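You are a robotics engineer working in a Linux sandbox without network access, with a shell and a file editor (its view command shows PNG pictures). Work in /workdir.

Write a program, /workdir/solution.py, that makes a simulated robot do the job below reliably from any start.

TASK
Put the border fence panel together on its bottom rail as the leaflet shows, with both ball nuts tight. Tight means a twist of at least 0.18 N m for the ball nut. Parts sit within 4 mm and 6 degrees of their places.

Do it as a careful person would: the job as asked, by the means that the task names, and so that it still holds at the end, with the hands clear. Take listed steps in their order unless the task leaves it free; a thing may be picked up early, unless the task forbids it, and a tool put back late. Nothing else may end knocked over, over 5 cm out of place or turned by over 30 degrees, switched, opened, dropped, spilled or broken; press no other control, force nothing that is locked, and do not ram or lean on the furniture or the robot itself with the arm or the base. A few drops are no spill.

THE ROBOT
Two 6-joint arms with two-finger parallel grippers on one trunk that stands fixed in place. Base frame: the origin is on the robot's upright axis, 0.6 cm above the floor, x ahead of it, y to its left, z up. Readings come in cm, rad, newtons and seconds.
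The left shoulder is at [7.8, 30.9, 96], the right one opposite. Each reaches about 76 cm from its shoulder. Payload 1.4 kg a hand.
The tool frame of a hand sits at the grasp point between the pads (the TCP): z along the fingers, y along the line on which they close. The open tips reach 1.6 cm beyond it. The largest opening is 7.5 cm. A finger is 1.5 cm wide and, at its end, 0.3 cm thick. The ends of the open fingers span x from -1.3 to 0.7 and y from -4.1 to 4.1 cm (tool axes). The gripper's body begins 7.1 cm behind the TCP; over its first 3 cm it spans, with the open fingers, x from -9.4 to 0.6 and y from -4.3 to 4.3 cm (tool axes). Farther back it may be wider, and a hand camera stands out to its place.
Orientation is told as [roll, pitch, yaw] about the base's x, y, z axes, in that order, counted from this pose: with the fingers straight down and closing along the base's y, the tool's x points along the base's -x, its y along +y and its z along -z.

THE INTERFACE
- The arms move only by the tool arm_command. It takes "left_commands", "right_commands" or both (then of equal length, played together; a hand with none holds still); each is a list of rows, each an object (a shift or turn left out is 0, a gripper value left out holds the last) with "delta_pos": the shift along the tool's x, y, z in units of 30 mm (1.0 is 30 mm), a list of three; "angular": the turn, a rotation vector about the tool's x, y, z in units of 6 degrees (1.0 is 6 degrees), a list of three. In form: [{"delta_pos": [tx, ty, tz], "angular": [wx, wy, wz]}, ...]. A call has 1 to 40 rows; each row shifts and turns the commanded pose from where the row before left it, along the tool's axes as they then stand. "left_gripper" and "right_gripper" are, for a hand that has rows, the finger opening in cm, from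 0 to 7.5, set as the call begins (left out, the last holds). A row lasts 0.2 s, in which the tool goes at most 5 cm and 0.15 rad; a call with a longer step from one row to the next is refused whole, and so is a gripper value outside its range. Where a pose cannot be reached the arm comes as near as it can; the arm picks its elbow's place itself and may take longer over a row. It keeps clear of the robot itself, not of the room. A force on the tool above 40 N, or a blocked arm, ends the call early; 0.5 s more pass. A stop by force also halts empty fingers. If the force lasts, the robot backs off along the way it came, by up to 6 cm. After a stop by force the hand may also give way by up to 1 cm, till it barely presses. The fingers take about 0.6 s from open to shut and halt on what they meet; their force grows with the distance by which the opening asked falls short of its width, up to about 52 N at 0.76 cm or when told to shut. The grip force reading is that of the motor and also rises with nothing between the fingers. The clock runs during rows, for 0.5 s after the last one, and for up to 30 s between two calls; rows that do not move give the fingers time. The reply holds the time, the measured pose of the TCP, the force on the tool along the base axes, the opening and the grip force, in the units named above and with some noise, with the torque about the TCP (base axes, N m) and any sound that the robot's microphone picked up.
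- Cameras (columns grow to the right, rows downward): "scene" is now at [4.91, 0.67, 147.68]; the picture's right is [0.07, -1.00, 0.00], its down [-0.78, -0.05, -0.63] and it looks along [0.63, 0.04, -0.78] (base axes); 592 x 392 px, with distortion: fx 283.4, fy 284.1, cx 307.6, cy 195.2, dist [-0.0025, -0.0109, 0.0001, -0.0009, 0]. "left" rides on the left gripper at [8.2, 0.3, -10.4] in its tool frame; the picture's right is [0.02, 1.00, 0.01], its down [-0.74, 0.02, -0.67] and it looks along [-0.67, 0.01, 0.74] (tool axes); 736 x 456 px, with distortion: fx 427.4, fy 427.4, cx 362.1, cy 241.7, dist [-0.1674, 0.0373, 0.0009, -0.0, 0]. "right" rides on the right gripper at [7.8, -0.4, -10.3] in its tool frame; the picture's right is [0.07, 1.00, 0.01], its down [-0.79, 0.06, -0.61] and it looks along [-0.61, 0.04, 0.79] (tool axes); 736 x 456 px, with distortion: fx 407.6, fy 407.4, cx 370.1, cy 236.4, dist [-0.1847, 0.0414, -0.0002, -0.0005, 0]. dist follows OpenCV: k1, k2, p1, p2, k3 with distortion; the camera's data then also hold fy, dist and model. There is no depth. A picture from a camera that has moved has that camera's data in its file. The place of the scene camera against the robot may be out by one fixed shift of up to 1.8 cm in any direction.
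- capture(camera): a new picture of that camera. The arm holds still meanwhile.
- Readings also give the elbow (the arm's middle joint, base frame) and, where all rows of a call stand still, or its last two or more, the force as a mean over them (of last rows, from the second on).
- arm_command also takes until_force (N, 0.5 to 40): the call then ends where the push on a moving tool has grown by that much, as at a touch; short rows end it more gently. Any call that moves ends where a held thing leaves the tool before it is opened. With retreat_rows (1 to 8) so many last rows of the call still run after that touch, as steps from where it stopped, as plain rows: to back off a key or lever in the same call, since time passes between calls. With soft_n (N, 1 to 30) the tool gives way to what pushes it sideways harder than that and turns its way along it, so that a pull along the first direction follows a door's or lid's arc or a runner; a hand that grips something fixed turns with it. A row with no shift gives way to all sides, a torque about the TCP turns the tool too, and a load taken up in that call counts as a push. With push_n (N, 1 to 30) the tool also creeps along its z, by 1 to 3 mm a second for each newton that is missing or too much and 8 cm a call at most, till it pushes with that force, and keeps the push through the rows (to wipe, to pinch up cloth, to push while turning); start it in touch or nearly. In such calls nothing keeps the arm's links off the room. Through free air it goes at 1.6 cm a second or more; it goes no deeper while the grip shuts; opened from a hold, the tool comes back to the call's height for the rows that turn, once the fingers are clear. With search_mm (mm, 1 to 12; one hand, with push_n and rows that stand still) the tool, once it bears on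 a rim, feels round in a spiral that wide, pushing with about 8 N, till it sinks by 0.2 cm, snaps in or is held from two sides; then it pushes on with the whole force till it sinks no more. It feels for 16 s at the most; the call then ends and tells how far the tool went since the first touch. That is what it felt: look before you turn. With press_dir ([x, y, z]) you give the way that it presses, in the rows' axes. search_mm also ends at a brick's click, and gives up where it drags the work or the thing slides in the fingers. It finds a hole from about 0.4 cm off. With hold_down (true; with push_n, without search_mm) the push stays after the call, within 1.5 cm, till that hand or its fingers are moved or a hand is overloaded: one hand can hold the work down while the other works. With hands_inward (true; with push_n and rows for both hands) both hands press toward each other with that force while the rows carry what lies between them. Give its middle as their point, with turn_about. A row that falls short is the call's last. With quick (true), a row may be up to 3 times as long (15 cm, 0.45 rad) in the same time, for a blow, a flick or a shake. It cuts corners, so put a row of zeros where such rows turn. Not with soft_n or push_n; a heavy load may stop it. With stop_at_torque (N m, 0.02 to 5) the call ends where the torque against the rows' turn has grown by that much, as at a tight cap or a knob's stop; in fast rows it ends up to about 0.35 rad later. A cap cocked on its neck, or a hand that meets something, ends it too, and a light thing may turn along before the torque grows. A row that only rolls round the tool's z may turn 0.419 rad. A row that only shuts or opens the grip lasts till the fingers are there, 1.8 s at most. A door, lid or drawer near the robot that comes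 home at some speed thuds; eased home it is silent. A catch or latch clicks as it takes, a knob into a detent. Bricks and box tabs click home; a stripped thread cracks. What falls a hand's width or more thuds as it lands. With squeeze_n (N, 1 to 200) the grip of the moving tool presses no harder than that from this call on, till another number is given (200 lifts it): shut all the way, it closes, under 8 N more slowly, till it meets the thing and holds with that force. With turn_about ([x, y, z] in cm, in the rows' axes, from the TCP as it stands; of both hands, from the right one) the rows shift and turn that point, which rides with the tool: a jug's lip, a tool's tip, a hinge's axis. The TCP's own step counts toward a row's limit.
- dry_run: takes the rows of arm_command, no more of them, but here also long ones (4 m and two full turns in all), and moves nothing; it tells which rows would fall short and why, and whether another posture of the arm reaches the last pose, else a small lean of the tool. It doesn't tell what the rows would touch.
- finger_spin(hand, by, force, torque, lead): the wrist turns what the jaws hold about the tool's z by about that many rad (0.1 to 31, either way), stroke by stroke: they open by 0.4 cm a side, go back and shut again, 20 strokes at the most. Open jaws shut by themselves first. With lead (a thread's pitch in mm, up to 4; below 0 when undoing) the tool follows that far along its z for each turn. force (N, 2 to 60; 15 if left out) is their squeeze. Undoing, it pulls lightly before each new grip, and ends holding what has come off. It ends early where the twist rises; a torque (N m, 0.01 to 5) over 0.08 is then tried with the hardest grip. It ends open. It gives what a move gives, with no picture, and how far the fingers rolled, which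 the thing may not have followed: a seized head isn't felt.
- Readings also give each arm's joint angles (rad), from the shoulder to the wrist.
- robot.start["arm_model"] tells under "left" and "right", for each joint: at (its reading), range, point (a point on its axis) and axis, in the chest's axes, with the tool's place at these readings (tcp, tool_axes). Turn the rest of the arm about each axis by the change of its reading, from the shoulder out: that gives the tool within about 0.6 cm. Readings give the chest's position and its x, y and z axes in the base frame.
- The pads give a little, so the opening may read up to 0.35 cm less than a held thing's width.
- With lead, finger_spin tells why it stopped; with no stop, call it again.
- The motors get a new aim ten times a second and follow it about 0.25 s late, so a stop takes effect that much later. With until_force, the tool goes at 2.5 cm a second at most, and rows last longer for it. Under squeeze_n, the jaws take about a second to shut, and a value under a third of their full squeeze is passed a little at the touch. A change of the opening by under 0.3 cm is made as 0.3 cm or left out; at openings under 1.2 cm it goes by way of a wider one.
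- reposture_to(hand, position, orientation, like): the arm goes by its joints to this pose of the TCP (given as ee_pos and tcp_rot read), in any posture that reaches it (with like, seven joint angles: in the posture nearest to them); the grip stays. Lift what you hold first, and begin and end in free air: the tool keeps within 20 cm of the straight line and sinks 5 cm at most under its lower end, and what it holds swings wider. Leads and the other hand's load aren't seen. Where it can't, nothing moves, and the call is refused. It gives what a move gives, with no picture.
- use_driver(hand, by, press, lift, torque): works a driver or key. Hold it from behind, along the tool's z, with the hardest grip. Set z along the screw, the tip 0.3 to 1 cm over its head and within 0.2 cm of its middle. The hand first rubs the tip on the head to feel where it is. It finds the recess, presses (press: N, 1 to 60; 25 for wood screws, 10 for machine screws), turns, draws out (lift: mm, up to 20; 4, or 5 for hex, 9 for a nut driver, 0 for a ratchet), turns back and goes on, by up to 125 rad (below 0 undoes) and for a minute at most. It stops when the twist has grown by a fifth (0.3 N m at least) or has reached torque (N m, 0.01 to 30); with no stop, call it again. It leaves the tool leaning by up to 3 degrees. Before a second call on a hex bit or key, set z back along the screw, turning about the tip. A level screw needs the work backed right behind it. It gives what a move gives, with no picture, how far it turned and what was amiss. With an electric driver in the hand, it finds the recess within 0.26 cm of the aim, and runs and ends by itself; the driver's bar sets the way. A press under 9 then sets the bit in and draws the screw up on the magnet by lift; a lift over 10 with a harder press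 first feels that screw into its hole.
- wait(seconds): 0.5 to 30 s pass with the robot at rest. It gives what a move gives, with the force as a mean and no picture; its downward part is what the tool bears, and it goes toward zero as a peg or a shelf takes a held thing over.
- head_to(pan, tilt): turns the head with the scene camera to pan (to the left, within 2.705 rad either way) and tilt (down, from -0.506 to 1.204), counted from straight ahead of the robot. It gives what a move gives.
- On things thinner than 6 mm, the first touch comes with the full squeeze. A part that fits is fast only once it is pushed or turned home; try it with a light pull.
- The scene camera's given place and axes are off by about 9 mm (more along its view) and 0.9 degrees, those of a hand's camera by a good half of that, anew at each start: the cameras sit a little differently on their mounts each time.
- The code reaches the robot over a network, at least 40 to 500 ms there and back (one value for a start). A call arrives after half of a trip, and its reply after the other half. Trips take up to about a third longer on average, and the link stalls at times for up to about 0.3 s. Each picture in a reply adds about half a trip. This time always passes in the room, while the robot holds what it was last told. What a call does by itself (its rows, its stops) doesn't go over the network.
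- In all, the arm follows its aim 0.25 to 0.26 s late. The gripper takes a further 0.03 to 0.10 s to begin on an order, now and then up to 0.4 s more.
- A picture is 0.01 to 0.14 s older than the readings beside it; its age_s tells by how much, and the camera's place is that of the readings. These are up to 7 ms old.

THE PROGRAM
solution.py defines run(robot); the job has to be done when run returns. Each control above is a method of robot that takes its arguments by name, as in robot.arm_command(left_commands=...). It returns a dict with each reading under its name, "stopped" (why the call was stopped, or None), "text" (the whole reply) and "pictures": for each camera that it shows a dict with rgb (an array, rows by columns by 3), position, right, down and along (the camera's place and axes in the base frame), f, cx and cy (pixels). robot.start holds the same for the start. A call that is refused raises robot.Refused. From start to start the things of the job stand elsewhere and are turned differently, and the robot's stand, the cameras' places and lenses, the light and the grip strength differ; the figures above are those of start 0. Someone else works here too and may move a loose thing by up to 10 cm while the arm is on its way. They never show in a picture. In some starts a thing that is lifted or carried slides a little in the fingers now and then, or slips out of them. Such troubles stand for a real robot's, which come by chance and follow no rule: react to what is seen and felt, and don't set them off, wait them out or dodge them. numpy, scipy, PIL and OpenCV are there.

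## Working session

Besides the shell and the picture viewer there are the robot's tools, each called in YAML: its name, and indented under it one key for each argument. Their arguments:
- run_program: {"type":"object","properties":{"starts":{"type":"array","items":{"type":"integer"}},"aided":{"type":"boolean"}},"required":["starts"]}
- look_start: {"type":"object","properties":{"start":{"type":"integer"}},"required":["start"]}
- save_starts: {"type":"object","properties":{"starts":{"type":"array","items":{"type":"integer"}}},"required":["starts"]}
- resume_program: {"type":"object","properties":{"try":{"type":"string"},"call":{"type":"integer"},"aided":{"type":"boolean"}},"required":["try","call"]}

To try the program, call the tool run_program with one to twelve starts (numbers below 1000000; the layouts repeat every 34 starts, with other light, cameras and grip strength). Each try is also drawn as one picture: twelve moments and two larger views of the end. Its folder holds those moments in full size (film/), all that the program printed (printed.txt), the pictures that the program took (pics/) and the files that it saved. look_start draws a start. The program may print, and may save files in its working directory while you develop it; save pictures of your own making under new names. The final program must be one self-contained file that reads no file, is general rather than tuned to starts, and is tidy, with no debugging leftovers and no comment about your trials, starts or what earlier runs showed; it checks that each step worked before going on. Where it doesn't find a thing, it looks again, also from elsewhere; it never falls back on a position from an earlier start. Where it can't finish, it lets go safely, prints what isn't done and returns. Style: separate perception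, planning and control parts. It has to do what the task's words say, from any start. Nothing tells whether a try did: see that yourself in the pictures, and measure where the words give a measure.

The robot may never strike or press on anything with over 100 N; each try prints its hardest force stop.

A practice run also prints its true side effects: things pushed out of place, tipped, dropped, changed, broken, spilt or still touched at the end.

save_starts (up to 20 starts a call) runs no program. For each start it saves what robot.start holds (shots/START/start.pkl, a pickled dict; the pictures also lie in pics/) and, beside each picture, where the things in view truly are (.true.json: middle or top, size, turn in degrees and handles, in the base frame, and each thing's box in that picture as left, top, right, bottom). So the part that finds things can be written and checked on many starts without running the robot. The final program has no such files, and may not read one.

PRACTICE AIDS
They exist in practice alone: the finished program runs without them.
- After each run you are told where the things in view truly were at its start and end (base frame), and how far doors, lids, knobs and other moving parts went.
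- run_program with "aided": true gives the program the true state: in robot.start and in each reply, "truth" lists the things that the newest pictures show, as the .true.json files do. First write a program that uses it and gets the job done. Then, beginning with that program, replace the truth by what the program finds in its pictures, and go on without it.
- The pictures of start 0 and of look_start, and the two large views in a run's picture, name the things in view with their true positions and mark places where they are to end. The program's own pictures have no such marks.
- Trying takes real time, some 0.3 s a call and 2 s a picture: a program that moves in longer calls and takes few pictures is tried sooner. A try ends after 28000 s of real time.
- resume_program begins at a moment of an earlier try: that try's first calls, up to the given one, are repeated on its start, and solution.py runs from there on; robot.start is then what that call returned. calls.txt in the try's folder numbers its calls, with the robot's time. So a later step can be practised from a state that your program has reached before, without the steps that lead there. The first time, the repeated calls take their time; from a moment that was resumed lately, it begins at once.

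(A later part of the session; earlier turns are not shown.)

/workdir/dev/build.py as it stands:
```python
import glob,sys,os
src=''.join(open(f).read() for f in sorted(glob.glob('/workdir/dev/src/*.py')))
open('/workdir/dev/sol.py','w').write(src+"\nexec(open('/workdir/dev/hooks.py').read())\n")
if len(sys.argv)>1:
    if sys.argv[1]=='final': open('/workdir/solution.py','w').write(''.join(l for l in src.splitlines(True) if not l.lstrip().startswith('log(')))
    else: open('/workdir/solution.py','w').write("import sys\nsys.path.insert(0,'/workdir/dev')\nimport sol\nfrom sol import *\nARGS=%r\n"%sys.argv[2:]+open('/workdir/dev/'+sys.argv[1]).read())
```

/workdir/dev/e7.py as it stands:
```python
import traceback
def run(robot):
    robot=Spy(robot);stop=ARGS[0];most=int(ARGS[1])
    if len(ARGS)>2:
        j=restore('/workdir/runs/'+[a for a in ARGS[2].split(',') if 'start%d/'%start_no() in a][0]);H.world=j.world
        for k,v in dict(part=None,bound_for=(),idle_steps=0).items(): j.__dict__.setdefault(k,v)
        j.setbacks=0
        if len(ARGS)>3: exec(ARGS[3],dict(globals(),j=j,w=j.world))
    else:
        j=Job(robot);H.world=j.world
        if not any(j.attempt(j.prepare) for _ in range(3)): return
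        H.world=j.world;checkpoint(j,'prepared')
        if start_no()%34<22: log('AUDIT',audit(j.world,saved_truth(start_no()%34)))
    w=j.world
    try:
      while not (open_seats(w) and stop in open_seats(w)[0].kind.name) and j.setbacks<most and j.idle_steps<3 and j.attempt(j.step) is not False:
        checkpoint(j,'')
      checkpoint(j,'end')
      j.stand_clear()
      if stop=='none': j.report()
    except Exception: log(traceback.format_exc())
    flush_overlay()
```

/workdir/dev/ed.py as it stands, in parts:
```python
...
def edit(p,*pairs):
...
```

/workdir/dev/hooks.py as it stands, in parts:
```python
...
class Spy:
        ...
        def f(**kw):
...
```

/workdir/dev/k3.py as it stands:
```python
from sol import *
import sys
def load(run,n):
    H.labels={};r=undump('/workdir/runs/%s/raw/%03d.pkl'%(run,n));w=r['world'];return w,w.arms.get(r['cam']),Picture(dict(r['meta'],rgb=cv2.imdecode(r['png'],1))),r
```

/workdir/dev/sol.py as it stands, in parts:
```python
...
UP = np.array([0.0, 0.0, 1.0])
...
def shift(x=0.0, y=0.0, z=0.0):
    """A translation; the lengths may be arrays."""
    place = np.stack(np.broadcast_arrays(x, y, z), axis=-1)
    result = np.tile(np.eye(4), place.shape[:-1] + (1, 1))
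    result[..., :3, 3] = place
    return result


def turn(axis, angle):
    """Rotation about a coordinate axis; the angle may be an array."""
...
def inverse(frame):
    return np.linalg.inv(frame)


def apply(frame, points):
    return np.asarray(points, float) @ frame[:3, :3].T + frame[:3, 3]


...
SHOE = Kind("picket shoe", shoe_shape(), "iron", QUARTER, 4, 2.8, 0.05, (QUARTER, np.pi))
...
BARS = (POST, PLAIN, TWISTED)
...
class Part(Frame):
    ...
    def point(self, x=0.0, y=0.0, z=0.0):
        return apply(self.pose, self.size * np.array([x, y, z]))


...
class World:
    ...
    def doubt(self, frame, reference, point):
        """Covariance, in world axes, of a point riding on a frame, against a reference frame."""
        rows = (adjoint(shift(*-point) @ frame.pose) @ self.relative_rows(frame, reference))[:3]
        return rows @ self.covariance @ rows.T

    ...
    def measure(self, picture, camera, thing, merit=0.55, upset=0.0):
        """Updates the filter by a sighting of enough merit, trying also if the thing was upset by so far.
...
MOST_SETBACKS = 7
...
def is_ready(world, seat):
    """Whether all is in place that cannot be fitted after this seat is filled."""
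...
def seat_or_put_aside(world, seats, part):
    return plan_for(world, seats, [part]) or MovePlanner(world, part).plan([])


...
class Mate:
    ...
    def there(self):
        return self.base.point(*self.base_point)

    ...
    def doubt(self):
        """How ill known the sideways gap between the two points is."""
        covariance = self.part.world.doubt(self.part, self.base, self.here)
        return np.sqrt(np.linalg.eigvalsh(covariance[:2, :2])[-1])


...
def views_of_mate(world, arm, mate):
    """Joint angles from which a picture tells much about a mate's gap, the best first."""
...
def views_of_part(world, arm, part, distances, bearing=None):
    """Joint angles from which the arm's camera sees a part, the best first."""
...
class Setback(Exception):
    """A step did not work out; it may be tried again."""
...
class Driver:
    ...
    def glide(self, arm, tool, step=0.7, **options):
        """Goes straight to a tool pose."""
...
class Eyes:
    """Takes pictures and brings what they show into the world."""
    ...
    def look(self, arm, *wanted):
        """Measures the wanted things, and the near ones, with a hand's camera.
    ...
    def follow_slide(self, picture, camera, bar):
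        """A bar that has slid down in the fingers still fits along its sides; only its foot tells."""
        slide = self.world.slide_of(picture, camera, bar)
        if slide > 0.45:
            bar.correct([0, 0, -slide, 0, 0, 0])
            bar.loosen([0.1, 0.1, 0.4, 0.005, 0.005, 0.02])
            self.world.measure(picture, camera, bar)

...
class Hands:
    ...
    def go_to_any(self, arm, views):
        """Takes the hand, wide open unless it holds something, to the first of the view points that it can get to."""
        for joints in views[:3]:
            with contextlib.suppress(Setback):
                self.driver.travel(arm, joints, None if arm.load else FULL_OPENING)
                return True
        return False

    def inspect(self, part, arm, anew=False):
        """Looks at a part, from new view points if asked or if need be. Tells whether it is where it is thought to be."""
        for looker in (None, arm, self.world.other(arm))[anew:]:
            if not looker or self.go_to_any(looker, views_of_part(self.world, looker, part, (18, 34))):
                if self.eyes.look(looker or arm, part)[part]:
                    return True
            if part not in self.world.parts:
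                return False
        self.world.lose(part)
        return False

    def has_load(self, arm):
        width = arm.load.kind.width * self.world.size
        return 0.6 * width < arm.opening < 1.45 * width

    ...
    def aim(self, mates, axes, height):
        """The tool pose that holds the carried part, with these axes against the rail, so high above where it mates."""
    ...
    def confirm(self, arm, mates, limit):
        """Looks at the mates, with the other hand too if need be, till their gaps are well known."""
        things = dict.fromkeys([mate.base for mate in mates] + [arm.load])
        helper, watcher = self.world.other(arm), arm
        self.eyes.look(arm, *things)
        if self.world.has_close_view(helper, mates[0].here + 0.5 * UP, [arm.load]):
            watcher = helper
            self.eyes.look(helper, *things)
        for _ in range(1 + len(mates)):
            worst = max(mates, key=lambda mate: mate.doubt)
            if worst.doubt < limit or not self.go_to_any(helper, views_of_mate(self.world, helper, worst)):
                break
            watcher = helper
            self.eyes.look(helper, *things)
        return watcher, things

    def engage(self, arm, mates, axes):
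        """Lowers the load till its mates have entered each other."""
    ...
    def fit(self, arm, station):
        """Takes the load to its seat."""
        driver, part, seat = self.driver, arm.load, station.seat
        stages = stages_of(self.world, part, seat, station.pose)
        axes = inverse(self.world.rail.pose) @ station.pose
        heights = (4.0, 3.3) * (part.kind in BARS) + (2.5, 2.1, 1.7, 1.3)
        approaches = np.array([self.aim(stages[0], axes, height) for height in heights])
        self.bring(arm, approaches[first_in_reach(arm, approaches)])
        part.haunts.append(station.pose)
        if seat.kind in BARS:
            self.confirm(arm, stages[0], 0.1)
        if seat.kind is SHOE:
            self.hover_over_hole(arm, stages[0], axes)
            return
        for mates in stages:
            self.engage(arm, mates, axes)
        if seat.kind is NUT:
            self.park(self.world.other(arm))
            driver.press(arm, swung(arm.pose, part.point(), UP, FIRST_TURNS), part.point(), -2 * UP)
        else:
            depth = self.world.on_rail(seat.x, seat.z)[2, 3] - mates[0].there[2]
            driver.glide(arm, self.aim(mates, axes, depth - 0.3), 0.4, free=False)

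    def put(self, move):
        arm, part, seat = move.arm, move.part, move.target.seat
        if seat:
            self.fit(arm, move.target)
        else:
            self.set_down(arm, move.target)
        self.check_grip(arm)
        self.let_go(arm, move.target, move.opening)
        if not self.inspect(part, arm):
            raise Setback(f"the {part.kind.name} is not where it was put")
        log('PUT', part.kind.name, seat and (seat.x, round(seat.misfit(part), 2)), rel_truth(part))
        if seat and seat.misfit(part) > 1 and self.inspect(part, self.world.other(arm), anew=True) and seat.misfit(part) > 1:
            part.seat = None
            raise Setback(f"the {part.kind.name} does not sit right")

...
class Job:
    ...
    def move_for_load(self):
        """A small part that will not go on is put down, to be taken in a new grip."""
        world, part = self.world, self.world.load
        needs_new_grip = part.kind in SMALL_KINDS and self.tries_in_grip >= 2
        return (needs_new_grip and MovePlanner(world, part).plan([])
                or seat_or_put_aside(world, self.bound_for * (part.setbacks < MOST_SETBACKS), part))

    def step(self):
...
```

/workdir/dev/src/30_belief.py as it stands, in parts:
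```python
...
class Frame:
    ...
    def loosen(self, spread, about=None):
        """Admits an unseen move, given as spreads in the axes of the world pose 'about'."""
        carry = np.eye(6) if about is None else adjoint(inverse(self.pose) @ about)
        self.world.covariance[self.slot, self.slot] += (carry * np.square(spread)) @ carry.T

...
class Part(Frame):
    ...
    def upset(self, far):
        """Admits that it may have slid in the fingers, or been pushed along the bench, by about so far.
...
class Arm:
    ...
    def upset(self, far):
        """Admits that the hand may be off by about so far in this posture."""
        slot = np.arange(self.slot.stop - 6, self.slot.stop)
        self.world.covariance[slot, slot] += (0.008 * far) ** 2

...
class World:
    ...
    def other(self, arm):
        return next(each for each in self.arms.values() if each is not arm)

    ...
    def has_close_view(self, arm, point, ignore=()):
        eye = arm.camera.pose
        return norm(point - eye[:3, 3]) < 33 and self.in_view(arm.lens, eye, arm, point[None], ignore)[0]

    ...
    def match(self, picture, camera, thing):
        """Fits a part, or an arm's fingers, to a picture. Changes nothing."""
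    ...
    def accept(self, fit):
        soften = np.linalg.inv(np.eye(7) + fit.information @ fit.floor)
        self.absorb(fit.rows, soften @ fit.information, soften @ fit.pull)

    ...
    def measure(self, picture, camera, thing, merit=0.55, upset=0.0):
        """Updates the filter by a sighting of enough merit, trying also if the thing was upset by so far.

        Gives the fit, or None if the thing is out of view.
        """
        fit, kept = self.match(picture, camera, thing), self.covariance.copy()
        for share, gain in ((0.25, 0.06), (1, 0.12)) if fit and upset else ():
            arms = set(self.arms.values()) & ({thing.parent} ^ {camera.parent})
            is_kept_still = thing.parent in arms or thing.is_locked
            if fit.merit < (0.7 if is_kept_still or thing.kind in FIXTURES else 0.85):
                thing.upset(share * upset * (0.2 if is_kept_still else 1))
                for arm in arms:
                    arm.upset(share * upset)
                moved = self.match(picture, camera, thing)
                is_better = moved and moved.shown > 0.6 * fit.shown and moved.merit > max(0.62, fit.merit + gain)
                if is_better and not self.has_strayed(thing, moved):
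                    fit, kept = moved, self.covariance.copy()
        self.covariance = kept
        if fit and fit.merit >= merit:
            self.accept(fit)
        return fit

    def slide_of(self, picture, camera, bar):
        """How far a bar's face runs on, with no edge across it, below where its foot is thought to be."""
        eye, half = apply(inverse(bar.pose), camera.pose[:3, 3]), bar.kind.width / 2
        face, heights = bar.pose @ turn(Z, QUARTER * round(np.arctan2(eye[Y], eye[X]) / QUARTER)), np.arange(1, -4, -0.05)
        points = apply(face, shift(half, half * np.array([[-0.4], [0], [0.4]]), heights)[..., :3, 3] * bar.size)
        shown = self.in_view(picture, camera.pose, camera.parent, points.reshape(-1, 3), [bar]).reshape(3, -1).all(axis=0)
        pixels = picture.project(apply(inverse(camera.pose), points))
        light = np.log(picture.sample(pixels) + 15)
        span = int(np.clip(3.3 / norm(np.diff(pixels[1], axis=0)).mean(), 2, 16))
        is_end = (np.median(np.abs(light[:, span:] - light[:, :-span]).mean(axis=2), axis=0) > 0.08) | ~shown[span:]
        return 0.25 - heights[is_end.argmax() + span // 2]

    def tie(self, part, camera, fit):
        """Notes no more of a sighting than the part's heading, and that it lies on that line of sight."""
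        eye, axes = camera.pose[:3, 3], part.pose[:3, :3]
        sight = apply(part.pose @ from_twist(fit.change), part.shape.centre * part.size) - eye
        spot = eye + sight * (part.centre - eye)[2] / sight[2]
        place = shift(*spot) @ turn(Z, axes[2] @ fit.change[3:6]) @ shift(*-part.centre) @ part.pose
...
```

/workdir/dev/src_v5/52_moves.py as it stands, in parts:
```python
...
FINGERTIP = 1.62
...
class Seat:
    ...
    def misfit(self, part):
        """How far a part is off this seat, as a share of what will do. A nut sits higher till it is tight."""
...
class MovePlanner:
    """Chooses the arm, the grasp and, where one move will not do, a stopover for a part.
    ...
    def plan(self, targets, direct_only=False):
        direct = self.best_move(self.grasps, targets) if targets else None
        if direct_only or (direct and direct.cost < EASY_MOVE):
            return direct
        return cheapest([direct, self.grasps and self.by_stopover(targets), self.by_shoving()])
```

```bash
cd /workdir/dev; python3 - <<'E'
from ed import edit
edit('30','''        self.covariance = kept
        if fit and fit.merit >= merit:
            self.accept(fit)
        return fit
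''','''        self.covariance = kept
        if fit and upset and fit.merit < 0.66 and thing.kind in BARS and thing.parent in arms:
            fit = self.match_swung(picture, camera, thing, max(0.66, fit.merit + 0.12)) or fit
        if fit and fit.merit >= merit:
            self.accept(fit)
        return fit

    def match_swung(self, picture, camera, bar, merit):
        """Looks for a bar that has slid far in the fingers, or swung about the pads. If it fits so well, it is left there."""
        usual, kept, best = bar.local, (bar.local, self.covariance.copy()), None
        spare = bar.shape.extent[2] * self.size - apply(inverse(usual), (0, 0, FINGERTIP))[Z]
        bar.upset(0.4)
        bar.loosen([0, 0, 0.5, 0, 0, 0])
        bar.parent.upset(0.25)
        for slide, swing in itertools.product(np.arange(-1.5, spare + 0.5, 1.5)[:5], np.arange(-3, 4) * 0.16):
            bar.local = shift(z=1) @ turn(Y, swing) @ shift(z=-1) @ usual @ shift(z=-slide)
            fit, oddness = self.match(picture, camera, bar), 0.1 * abs(swing) + 0.005 * abs(slide)
            if fit and fit.shown > 0.3 and fit.merit - oddness > merit:
                merit, best, kept = fit.merit - oddness, fit, (bar.local, self.covariance)
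        bar.local, self.covariance = kept
        return best
''')
edit('70','''            if not looker or self.go_to_any(looker, views_of_part(self.world, looker, part, (18, 34))):''',
'''            if not looker or not looker.load and self.go_to_any(looker, views_of_part(self.world, looker, part, (18, 34))):''',
'''        helper, watcher = self.world.other(arm), arm
        self.eyes.look(arm, *things)
        if self.world.has_close_view(helper, mates[0].here + 0.5 * UP, [arm.load]):
            watcher = helper
            self.eyes.look(helper, *things)
        for _ in range(1 + len(mates)):
            worst = max(mates, key=lambda mate: mate.doubt)
            if worst.doubt < limit or not self.go_to_any(helper, views_of_mate(self.world, helper, worst)):
                break
            watcher = helper
            self.eyes.look(helper, *things)
        return watcher, things
''','''        helper, watcher, seen = self.world.other(arm), arm, self.eyes.look(arm, *things)
        if self.world.has_close_view(helper, mates[0].here + 0.5 * UP, [arm.load]):
            watcher, seen = helper, self.eyes.look(helper, *things)
        for _ in range(1 + len(mates)):
            worst = max(mates, key=lambda mate: mate.doubt)
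            is_sure = worst.doubt < limit and seen[arm.load] is not False
            if is_sure or not self.go_to_any(helper, views_of_mate(self.world, helper, worst)):
                break
            watcher, seen = helper, self.eyes.look(helper, *things)
        return watcher, things
''','''        for mates in stages:
            self.engage(arm, mates, axes)
''','''        for mates in stages:
            self.engage(arm, mates, axes)
        if stages[0][0].base.kind is SHOE and not self.is_seated(stages[0][0].base, self.world.other(arm), 2.5):
            driver.glide(arm, self.aim(mates, axes, 2.5), free=False)
            raise Setback(f"the {part.kind.name} has missed its shoe")
''','''        if seat and seat.misfit(part) > 1 and self.inspect(part, self.world.other(arm), anew=True) and seat.misfit(part) > 1:
''','''        if seat and seat.misfit(part) > 1 and self.inspect(part, self.world.other(arm), anew=True) and seat.misfit(part) > 1:
''','''    def has_load(self, arm):
''','''    def is_seated(self, part, arm, leeway):
        return self.inspect(part, arm) and part.seat.misfit(part) < leeway

    def has_load(self, arm):
''')
edit('80','''        return (needs_new_grip and MovePlanner(world, part).plan([])
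                or seat_or_put_aside(world, self.bound_for * (part.setbacks < MOST_SETBACKS), part))
''','''        seats = [seat for seat in self.bound_for if is_ready(world, seat) and part.setbacks < MOST_SETBACKS]
        return needs_new_grip and MovePlanner(world, part).plan([]) or seat_or_put_aside(world, seats, part)
''')
E
python3 build.py; sed -n 1,92p src/30_belief.py; sed -n 215,400p src/52_moves.py
```

```text
# =============================================================================
# Perception: one Kalman filter over the arms, the cameras and the parts
# =============================================================================

JITTER = 0.0015
FOOT_SPREAD = (2.5, 2.0, 1.5, 0.006, 0.01, 0.005)
LARGEST_ELBOW_ERROR = 0.15
USUAL_BENCH_HEIGHT = 74.0
SUSPECT, SEEN, SURE = 0, 1, 2
NEW_SIDE = np.cos(14 * DEG)


def fit_floor(seen, shape):
    """The covariance that is left in even the best fit, largest along the line of sight."""
    sight = np.r_[shape.centre - inverse(seen)[:3, 3], np.zeros(4)]
    spin = 0.0015 + 0.005 * norm(sight) / shape.extent[0] ** 2
    floor = np.diag(np.square([0.012] * 3 + [0.0015, 0.0015, spin, 0.002])) + 0.005 ** 2 * np.outer(sight, sight)
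    return floor * (30 if shape.is_motley else 1)


class Frame:
    """An uncertain pose, in the world or riding on another frame."""

    def __init__(self, world, local, spread, parent=None):
        self.world, self.local, self.parent = world, local, parent
        self.slot = world.allot(self, spread)

    @property
    def pose(self):
        return self.local if self.parent is None else self.parent.pose @ self.local

    def sensitivity(self):
        """This frame's twist for a unit error of each unknown of the filter."""
        if self.parent is None:
            rows = np.zeros((6, len(self.world.covariance)))
        else:
            rows = adjoint(inverse(self.local)) @ self.parent.sensitivity()
        rows[:, self.slot] += np.eye(6)
        return rows

    def correct(self, change):
        self.local = self.local @ from_twist(change)

    def loosen(self, spread, about=None):
        """Admits an unseen move, given as spreads in the axes of the world pose 'about'."""
        carry = np.eye(6) if about is None else adjoint(inverse(self.pose) @ about)
        self.world.covariance[self.slot, self.slot] += (carry * np.square(spread)) @ carry.T

    def reset(self, place, spread, about=None):
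        self.local = place if self.parent is None else inverse(self.parent.pose) @ place
        self.world.covariance[self.slot, :] = self.world.covariance[:, self.slot] = 0
        self.loosen(spread, about)

    def ride_on(self, parent):
        place, rows = self.pose, self.sensitivity()
        self.parent, self.local = parent, place
        if parent is not None:
            self.local = inverse(parent.pose) @ place
            rows -= adjoint(inverse(self.local)) @ parent.sensitivity()
        change = np.eye(len(self.world.covariance))
        change[self.slot] = rows
        self.world.covariance = change @ self.world.covariance @ change.T


class Part(Frame):
    """A thing on the bench. It has a seat once it is fitted.

    A loose part is only a suspect till a hand has seen it, and is sure once seen from a second side.
    The haunts of a held part are the poses that it came from and is bound for.
    """
    is_tight, clamped_at = False, 0.0

    def __init__(self, world, kind, place, parent):
        super().__init__(world, inverse(parent.pose) @ place, np.zeros(6), parent)
        self.kind, self.shape, self.seat, self.setbacks, self.haunts = kind, kind.shape, None, 0, []
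        self.certainty, self.first_bearing = SURE if kind in FIXTURES else SUSPECT, None
        world.parts.append(self)

    def correct(self, change):
        """A nut's turn about its own axis cannot be seen, and is left as it is."""
        super().correct(np.r_[change[:5], 0] if self.kind is NUT else change)

    def note_sighting(self, camera):
        bearing = unit(camera.pose[:3, 3] - self.centre)
        if self.certainty == SUSPECT:
            self.certainty, self.first_bearing = SEEN, bearing
        elif self.certainty == SEEN and self.world.missing(self.kind) and bearing @ self.first_bearing < NEW_SIDE:
            self.certainty = SURE
            self.world.has_seen_pickets |= not self.world.missing(PLAIN, TWISTED)


@dataclass
class Stroke:
    """Tool poses against the middle of a ball nut that swing clockwise about its stud, and one to come in by."""
    arm: Arm
    tools: np.ndarray
    entry: np.ndarray
    merit: float


def plan_stroke(world, nut):
    """The longest stroke, preferably with the fingers pointing down, or None."""
    strokes, yaws = [], -np.arange(0, 10, STROKE_STEP)
    for arm in world.arms.values():
        room = Room(world, arm, [nut], partner=False)
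        for tilt in np.arange(-20, 90, 6) * DEG:
            tools = tool_axes(yaws, tilt) @ shift(z=-0.5)
            joints = arm.solve(shift(*nut.point(z=BALL_HEIGHT)) @ np.array([tools, standoff(NUT, tools)]))
            good = (arm.joint_room(joints) > 0.05) & (np.abs(joints[..., 4]) < 1.15)
            if good.any():
                good[good] = room.ease(joints[good], STROKE_OPENING) > 0.9
            for first, last in np.flatnonzero(np.diff(np.r_[0, good[0], 0])).reshape(-1, 2):
                entries = tools[first:last][good[1, first:last]]
                if len(entries):
                    strokes.append(Stroke(arm, tools[first:last], entries[len(entries) // 2], (last - first) * (2 - tilt)))
    return max(strokes, key=lambda stroke: stroke.merit, default=None)


class MovePlanner:
    """Chooses the arm, the grasp and, where one move will not do, a stopover for a part.
    A held part is never quite where it was planned to be in the fingers, and is given some slack."""

    def __init__(self, world, part, without=(), filled=()):
        self.world, self.part, self.kind, self.slack = world, part, part.kind, 0.3 * part.is_held
        self.rooms = {arm: Room(world, arm, [part, *without], False, filled) for arm in world.arms.values()}
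        if part.is_held:
            self.grasps = [(part.parent, Holds(inverse(part.local)[None], np.zeros(1), part.parent.opening + 1.2))]
        else:
            here, choices = [Station(part.pose, lift_of(part.kind))], possible_holds(world, part.kind, part.pose)
            self.grasps = self.grasps_at(here, choices)
            if self.grasp_cost > EASY_MOVE and part.kind in SMALL_KINDS:
                self.grasps += self.grasps_at(here, [jostled(part.kind, holds) for holds in choices[1:]])

    @property
    def grasp_cost(self):
        return min((holds.drawbacks[0] for _, holds in self.grasps), default=np.inf)

    def costs(self, arm, stations, holds, rough=False):
        """How awkward it is to work at each station (rows) with each hold; rough leaves out the obstacles."""
        places = shift(z=self.slack) @ np.array([station.pose for station in stations])[:, None]
        tools = places @ holds.poses
        away, above = standoff(self.kind, tools), shift(z=[[station.rise - 2 * self.slack] for station in stations]) @ tools
        keys = [tools, away, above] + ([] if rough else [(tools + away) / 2, (tools + above) / 2])
        if self.kind is NUT and stations[0].seat:
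            keys += [places @ turn(Z, swing) @ holds.poses for swing in FIRST_TURNS[6::6]]
        joints = arm.solve(np.stack(keys, axis=2))
        lowest = (tools[..., 2, :3] @ HAND_BULGES.T + tools[..., 2, 3:]).min(axis=-1)
        room = arm.joint_room(joints).min(axis=2) * (lowest > self.world.bench + 2.3)
        costs = np.where(room > 0.015, 2 * np.maximum(1 - room / 0.2, 0) ** 2, np.inf)
        costs += np.nan_to_num(0.5 * joints[..., 0, 4] ** 4) + holds.drawbacks + [[station.drawback] for station in stations]
        for key in range(0 if rough else len(keys)):
            alive = np.isfinite(costs)
            if alive.any():
                ease = self.rooms[arm].ease(joints[alive, key], holds.opening)
                costs[alive] += np.where(ease > 0.3, 3 * np.maximum(1 - ease / 1.3, 0) ** 2, np.inf)
        return costs

    def grasps_at(self, stations, choices):
        """Pairs of an arm and the holds that it can use at one of the stations, with that cost in their drawbacks."""
        grasps, random = [], np.random.default_rng()
        for arm, holds in itertools.product(self.rooms, choices if stations else []):
            costs = self.costs(arm, stations, holds).min(axis=0) + random.uniform(0, self.part.setbacks, len(holds.poses))
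            usable = np.argsort(costs)[:min(np.isfinite(costs).sum(), 120)]
            if len(usable):
                grasps.append((arm, Holds(holds.poses[usable], costs[usable], holds.opening)))
        return grasps

    def best_move(self, grasps, targets):
        best = None
        for arm, holds in sorted(grasps, key=lambda grasp: grasp[1].drawbacks[0]):
            if not best or holds.drawbacks[0] < best.cost:
                costs = self.costs(arm, targets, holds)
                target, hold = np.unravel_index(costs.argmin(), costs.shape)
                best = cheapest([best, Move(self.part, arm, holds.poses[hold], holds.opening, targets[target], costs.min())])
        return best

    def rough_costs(self, grasps, targets):
        return np.min([np.full(len(targets), np.inf)] + [self.costs(arm, targets, holds, True).min(axis=1)
                                                         for arm, holds in grasps], axis=0)

    def stopovers(self, leaning):
        """Flat, free places where the part can rest with this lean, and how cramped each is."""
        world, kind, random = self.world, self.kind, np.random.default_rng()
        count, margin = (1000, 1.0) if kind is TOP_RAIL else (150, 2.5)
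        spots, room, free = bench_grid(world, 1.0), Room(world, None, [self.part], partner=False), np.zeros((200, 200))
        along, back, _ = apply(inverse(world.rail.pose), spots).T
        free[tuple(spots[:, :2].T.astype(int))] = np.min([
            room.box_distances(spots + UP)[~room.is_flat].min(axis=0), np.abs(world.inside_boards(spots)) + 0.5,
            world.inside_bench(spots), world.off_chocks(spots), np.maximum(np.abs(along) - 18, -back - 4)], axis=0)
        is_near = np.hypot(spots[:, 0] - 6, np.abs(spots[:, 1]) - 30) < 58
        spots = random.choice(spots[is_near & (free[tuple(spots[:, :2].T.astype(int))] > 1.5)], 25 * count)
        places = shift(*spots.T) @ turn(Z, random.uniform(-np.pi, np.pi, len(spots))) @ kind.resting(leaning, world.size)
        spheres = cargo_spheres(kind, world.size, np.eye(4))
        cells = np.round(places[:, :2, :3] @ spheres[:, :3].T + places[:, :2, 3:]).astype(int)
        gaps = (free[cells[:, 0], cells[:, 1]] - spheres[:, 3]).min(axis=1)
        if kind in BARS:
            gaps = np.minimum(gaps, np.abs(apply(inverse(world.rail.pose), spots)[:, 0]) - 22)
        chosen = np.flatnonzero(gaps > np.clip(gaps.max() - 1, 0.5, margin))[:count]
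        headroom = room.box_distances(spots[chosen] + 12 * UP).min(axis=0)
        cramped = 0.5 * np.maximum(11 - headroom, 0)
        for other in world.parts:
            if kind in BARS and other.is_loose and other is not self.part:
                cramped += 0.5 * np.maximum(14 + 12 * (other.kind is SHOE) - norm((spots[chosen] - other.centre)[:, :2]), 0)
        return [Station(place, 3.0) for place in places[chosen]], cramped

    def by_stopover(self, targets):
        """The first of two moves that bring the part to one of the targets, with the cost of both.
        A thing that lies may be laid down again, another way round."""
        may_lie = self.kind.leans and (self.part.is_held or lean(self.part.pose) > 0.5)
        moves = []
        for leaning in (0, self.kind.leans[0]) if may_lie else (0,):
            stopovers, cramped = self.stopovers(leaning)
            if not stopovers:
                continue
            onward = self.grasps_at(targets, possible_holds(self.world, self.kind, stopovers[0].pose)[:1])
            dead_end = 15 * bool(targets) + 5 * leaning
            rough = cramped + self.rough_costs(self.grasps, stopovers) + np.minimum(self.rough_costs(onward, stopovers), dead_end)
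            for rank, index in enumerate(np.argsort(rough)[:min(np.isfinite(rough).sum(), 40)]):
                move = self.best_move(self.grasps, [stopovers[index]])
                if move:
                    second = self.best_move(onward, [stopovers[index]])
                    move.cost += 1 + 0.3 * cramped[index] + (min(second.cost, dead_end) if second else dead_end)
                    moves.append(move)
                if moves and cheapest(moves).cost < 1 + 0.3 * rank:
                    break
        return cheapest(moves)

    def slides(self, way):
        """Stations to which the part can slide this way, touching nothing and crossing no board's edge."""
        world, room = self.world, Room(self.world, None, [self.part], partner=False)
        steps = np.outer(np.arange(19), way)
        points = np.r_[self.part.centre[:2], world.support(self.part.centre) + 1.3] + steps
        to_edges = world.inside_boards(points) * np.sign(world.inside_boards(points[0]))
        gaps = np.minimum([room.box_distances(points)[~room.is_flat].min(axis=0), to_edges, world.inside_bench(points) / 2], 2.0)
        is_free = np.logical_and.accumulate((gaps > gaps[:, :1] - 0.15).all(axis=0))
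        return [Station(shift(*step) @ self.part.pose, 2.0) for step in steps[3::3][is_free[3::3]]]

    def shoves(self, way, attitudes):
        """Moves that shove the part this way, with the cost of the grasp that is to follow."""
        ends, choices = self.slides(way), possible_holds(self.world, self.kind, self.part.pose)[1:]
        starts = [Station(self.part.pose, 2.0)] * bool(ends)
        grasps = self.grasps_at(starts, (rakes(self.part, way, opening, attitudes) for opening in RAKE_OPENINGS))
        for end in ends:
            grasps = [(arm, holds) for arm, holds in self.worst_on_way(grasps, end, way) if len(holds.poses)]
            onward = sum(np.exp(-holds.drawbacks).sum() for _, holds in self.grasps_at([end] * bool(grasps), choices))
            for arm, holds in grasps if onward else []:
                cost = holds.drawbacks[0] + 0.15 * norm(end.pose[:3, 3] - self.part.point()) + 6 - np.log(onward)
                yield Move(self.part, arm, holds.poses[0], holds.opening, end, cost, is_shove=True)
            if onward > 10:
                return

    def worst_on_way(self, grasps, end, way):
        """The grasps, costed and sorted anew for the last stretch of a slide."""
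        stretch = [Station(shift(*-back * way) @ end.pose, end.rise) for back in (-2 * RAKE_GAP, 0.5)]
        for arm, holds in grasps:
            costs = self.costs(arm, stretch, Holds(holds.poses, 0, holds.opening)).max(axis=0)
            costs = np.maximum(holds.drawbacks, 0.5 * holds.drawbacks + costs)
            usable = np.argsort(costs)[:np.isfinite(costs).sum()]
            yield arm, Holds(holds.poses[usable], costs[usable], holds.opening)

    def by_shoving(self):
        """A move that slides a shoe or a nut to where the fingers can get round it."""
        if self.kind not in (SHOE, NUT) or self.grasp_cost < HARD_GRASP:
            return None
        ways = turn(Z, np.arange(24) * 15 * DEG + heading(self.world.of_kind(RACK)[0].pose))[:, :3, X]
        attitudes = low_attitudes(self.world, self.part)
        return cheapest(move for way in ways if len(attitudes) for move in self.shoves(way, attitudes))

    def plan(self, targets, direct_only=False):
        direct = self.best_move(self.grasps, targets) if targets else None
        if direct_only or (direct and direct.cost < EASY_MOVE):
            return direct
        return cheapest([direct, self.grasps and self.by_stopover(targets), self.by_shoving()])
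```

```bash
cd /workdir/dev; python3 - <<'E'
from ed import edit
edit('70','''    def confirm(self, arm, mates, limit):
''','''    def watch(self, watcher, things):
        """Looks at the load and at what it goes onto. Tells whether the load may be where it is thought to be."""
        seen = self.eyes.look(watcher, *things)
        if not set(things) <= set(self.world.parts):
            raise Setback("a fitted part has left its place")
        return seen[self.world.load] is not False

    def confirm(self, arm, mates, limit):
''',('        helper, watcher, seen = self.world.other(arm), arm, self.eyes.look(arm, *things)','        return watcher, things'),
'''        helper, watcher, is_seen = self.world.other(arm), arm, self.watch(arm, things)
        if self.world.has_close_view(helper, mates[0].here + 0.5 * UP, [arm.load]):
            watcher, is_seen = helper, self.watch(helper, things)
        for _ in range(1 + len(mates)):
            worst = max(mates, key=lambda mate: mate.doubt)
            if is_seen and worst.doubt < limit or not self.go_to_any(helper, views_of_mate(self.world, helper, worst)):
                break
            watcher, is_seen = helper, self.watch(helper, things)
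''','''                self.eyes.look(watcher, *things)
            gaps''','''                self.watch(watcher, things)
            gaps''')
E
python3 build.py; sed -n '/def watch/,/def engage/p' src/70_skills.py; cat > t12.py <<'E'
from k3 import *
import glob,time
rng=np.random.default_rng(1)
for run in sys.argv[1:]:
  for n in range(len(glob.glob('/workdir/runs/%s/raw/*'%run))):
    if n>110: break
    w,arm,pic,r=load(run,n)
    b=w.load
    if not arm or not b or b.kind not in BARS or b.parent is arm: continue
    w.measure(pic,arm.camera,w.rail,.68)
    w2=copy.deepcopy(w) if 0 else load(run,n)[0]
    l0=b.local;f=w.measure(pic,arm.camera,b,.5,True)
    if not f: continue
    foot=apply(inverse(w.rail.pose),b.point())
    a2=w2.arms[arm.name];b2=w2.load;w2.measure(pic,a2.camera,w2.rail,.68)
    s,th=rng.uniform(0,4.5),rng.uniform(-.3,.3)
    b2.local=shift(z=1)@turn(Y,th)@shift(z=-1)@b2.local@shift(z=s)
    t=time.time();g=w2.measure(pic,a2.camera,b2,.5,True)
    if g and g.merit>.5: Eyes(None,w2,None).follow_slide(pic,a2.camera,b2)
    print(run,n,b.kind.name[:5],'%.2f'%f.merit,'s %.1f th %.2f'%(s,th),g and '%.2f'%g.merit,apply(inverse(w2.rail.pose),b2.point())-foot,'sd',np.sqrt(np.diag(w2.doubt(b2,w2.rail,b2.point()))),'%.1fs'%(time.time()-t))
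E
OMP_NUM_THREADS=1 python3 t12.py 044_start38 044_start5 044_start14
```

```text
    def watch(self, watcher, things):
        """Looks at the load and at what it goes onto. Tells whether the load may be where it is thought to be."""
        seen = self.eyes.look(watcher, *things)
        if not set(things) <= set(self.world.parts):
            raise Setback("a fitted part has left its place")
        return seen[self.world.load] is not False

    def confirm(self, arm, mates, limit):
        """Looks at the mates, with the other hand too if need be, till their gaps are well known."""
        things = dict.fromkeys([mate.base for mate in mates] + [arm.load])
        helper, watcher, is_seen = self.world.other(arm), arm, self.watch(arm, things)
        if self.world.has_close_view(helper, mates[0].here + 0.5 * UP, [arm.load]):
            watcher, is_seen = helper, self.watch(helper, things)
        for _ in range(1 + len(mates)):
            worst = max(mates, key=lambda mate: mate.doubt)
            if is_seen and worst.doubt < limit or not self.go_to_any(helper, views_of_mate(self.world, helper, worst)):
                break
            watcher, is_seen = helper, self.watch(helper, things)
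        return watcher, things

    def engage(self, arm, mates, axes):
044_start38 47 plain 0.88 s 2.3 th 0.27 0.87 [0.01 0.   0.17] sd [0.06 0.17 0.08] 1.2s
044_start38 53 plain 0.90 s 0.6 th 0.27 0.91 [-0.03  0.    0.01] sd [0.1  0.19 0.08] 1.4s
044_start38 54 plain 0.84 s 1.4 th -0.05 0.82 [-0.08  0.25  1.07] sd [0.12 0.15 0.1 ] 0.1s
044_start38 60 twist 0.91 s 3.7 th -0.05 0.71 [ 0.21 -0.3   0.95] sd [0.13 0.15 0.15] 0.1s
044_start38 66 twist 0.84 s 2.5 th -0.28 0.85 [-0.01  0.02 -0.  ] sd [0.08 0.1  0.07] 1.6s
044_start5 44 plain 0.99 s 3.4 th 0.02 0.85 [0.03 0.   0.01] sd [0.03 0.11 0.07] 0.0s
044_start5 50 plain 0.83 s 1.5 th 0.17 0.68 [ 0.34 -0.22  0.3 ] sd [0.39 0.39 0.42] 0.2s
044_start5 52 plain 0.89 s 1.4 th -0.03 0.85 [ 0.11 -0.06  0.83] sd [0.4  0.43 0.44] 0.1s
044_start5 53 plain 0.93 s 0.6 th -0.06 0.83 [-0.04  0.04  0.3 ] sd [0.11 0.09 0.13] 0.1s
044_start5 59 twist 0.70 s 0.9 th -0.14 0.74 [-0.17  0.04  0.33] sd [0.35 0.29 0.27] 0.1s
044_start5 65 twist 0.89 s 3.4 th -0.13 0.72 [-0.64  0.55  1.71] sd [0.32 0.26 0.28] 0.1s
044_start5 67 twist 0.78 s 2.2 th 0.29 0.83 [ 0.07 -0.06  0.11] sd [0.09 0.06 0.12] 1.5s
044_start5 73 end p 0.88 s 4.3 th 0.13 0.38 [ 0.   -1.21  4.5 ] sd [0.12 0.05 0.06] 0.9s
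044_start5 79 end p 0.94 s 2.4 th -0.13 0.92 [-0.21 -0.02  1.02] sd [0.37 0.34 0.37] 0.1s
044_start14 53 plain 0.80 s 0.7 th 0.28 0.81 [0.01 0.04 0.41] sd [0.08 0.22 0.09] 1.2s
044_start14 54 plain 0.95 s 2.3 th -0.23 0.89 [-0.42  0.23  0.92] sd [0.35 0.43 0.41] 0.1s
044_start14 56 plain 0.88 s 2.8 th 0.17 0.81 [ 0.2  -0.1   0.32] sd [0.36 0.47 0.5 ] 0.1s
044_start14 57 plain 0.92 s 2.8 th 0.25 0.84 [ 0.38 -1.19  3.14] sd [0.36 0.42 0.41] 0.1s
044_start14 63 plain 0.70 s 0.2 th 0.02 0.81 [ 0.02 -0.1  -0.32] sd [0.12 0.2  0.13] 0.1s
044_start14 64 plain 0.91 s 2.1 th -0.26 0.77 [-0.66  0.33  0.72] sd [0.37 0.47 0.45] 0.1s
044_start14 71 twist 0.81 s 2.9 th 0.21 0.83 [-0.06  0.02 -0.01] sd [0.03 0.16 0.05] 1.5s
044_start14 77 twist 0.75 s 2.7 th -0.14 0.70 [-0.49 -0.01  2.31] sd [0.11 0.13 0.12] 0.1s
044_start14 78 twist 0.92 s 3.8 th 0.01 0.92 [-0.01  0.05  0.08] sd [0.23 0.16 0.18] 1.4s
044_start14 85 end p 0.93 s 2.3 th 0.15 0.69 [ 0.39 -0.18 -0.51] sd [0.35 0.41 0.42] 0.1s
044_start14 91 end p 0.76 s 0.7 th 0.19 0.78 [ 0.22 -0.05 -0.51] sd [0.04 0.17 0.07] 1.3s
044_start14 92 end p 0.76 s 3.1 th 0.17 0.76 [ 0.09 -0.    0.01] sd [0.06 0.25 0.05] 1.5s
044_start14 94 end p 0.68 s 0.9 th 0.18 0.76 [-0.01  0.02 -0.08] sd [0.05 0.21 0.06] 1.4s
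044_start14 95 end p 0.90 s 0.9 th -0.25 0.88 [-0.55  1.18  0.1 ] sd [0.41 0.43 0.51] 0.1s
```

```bash
cd /workdir/dev; cp -r src src_v6; python3 build.py e7.py none 12
```

```text
(no output)
```

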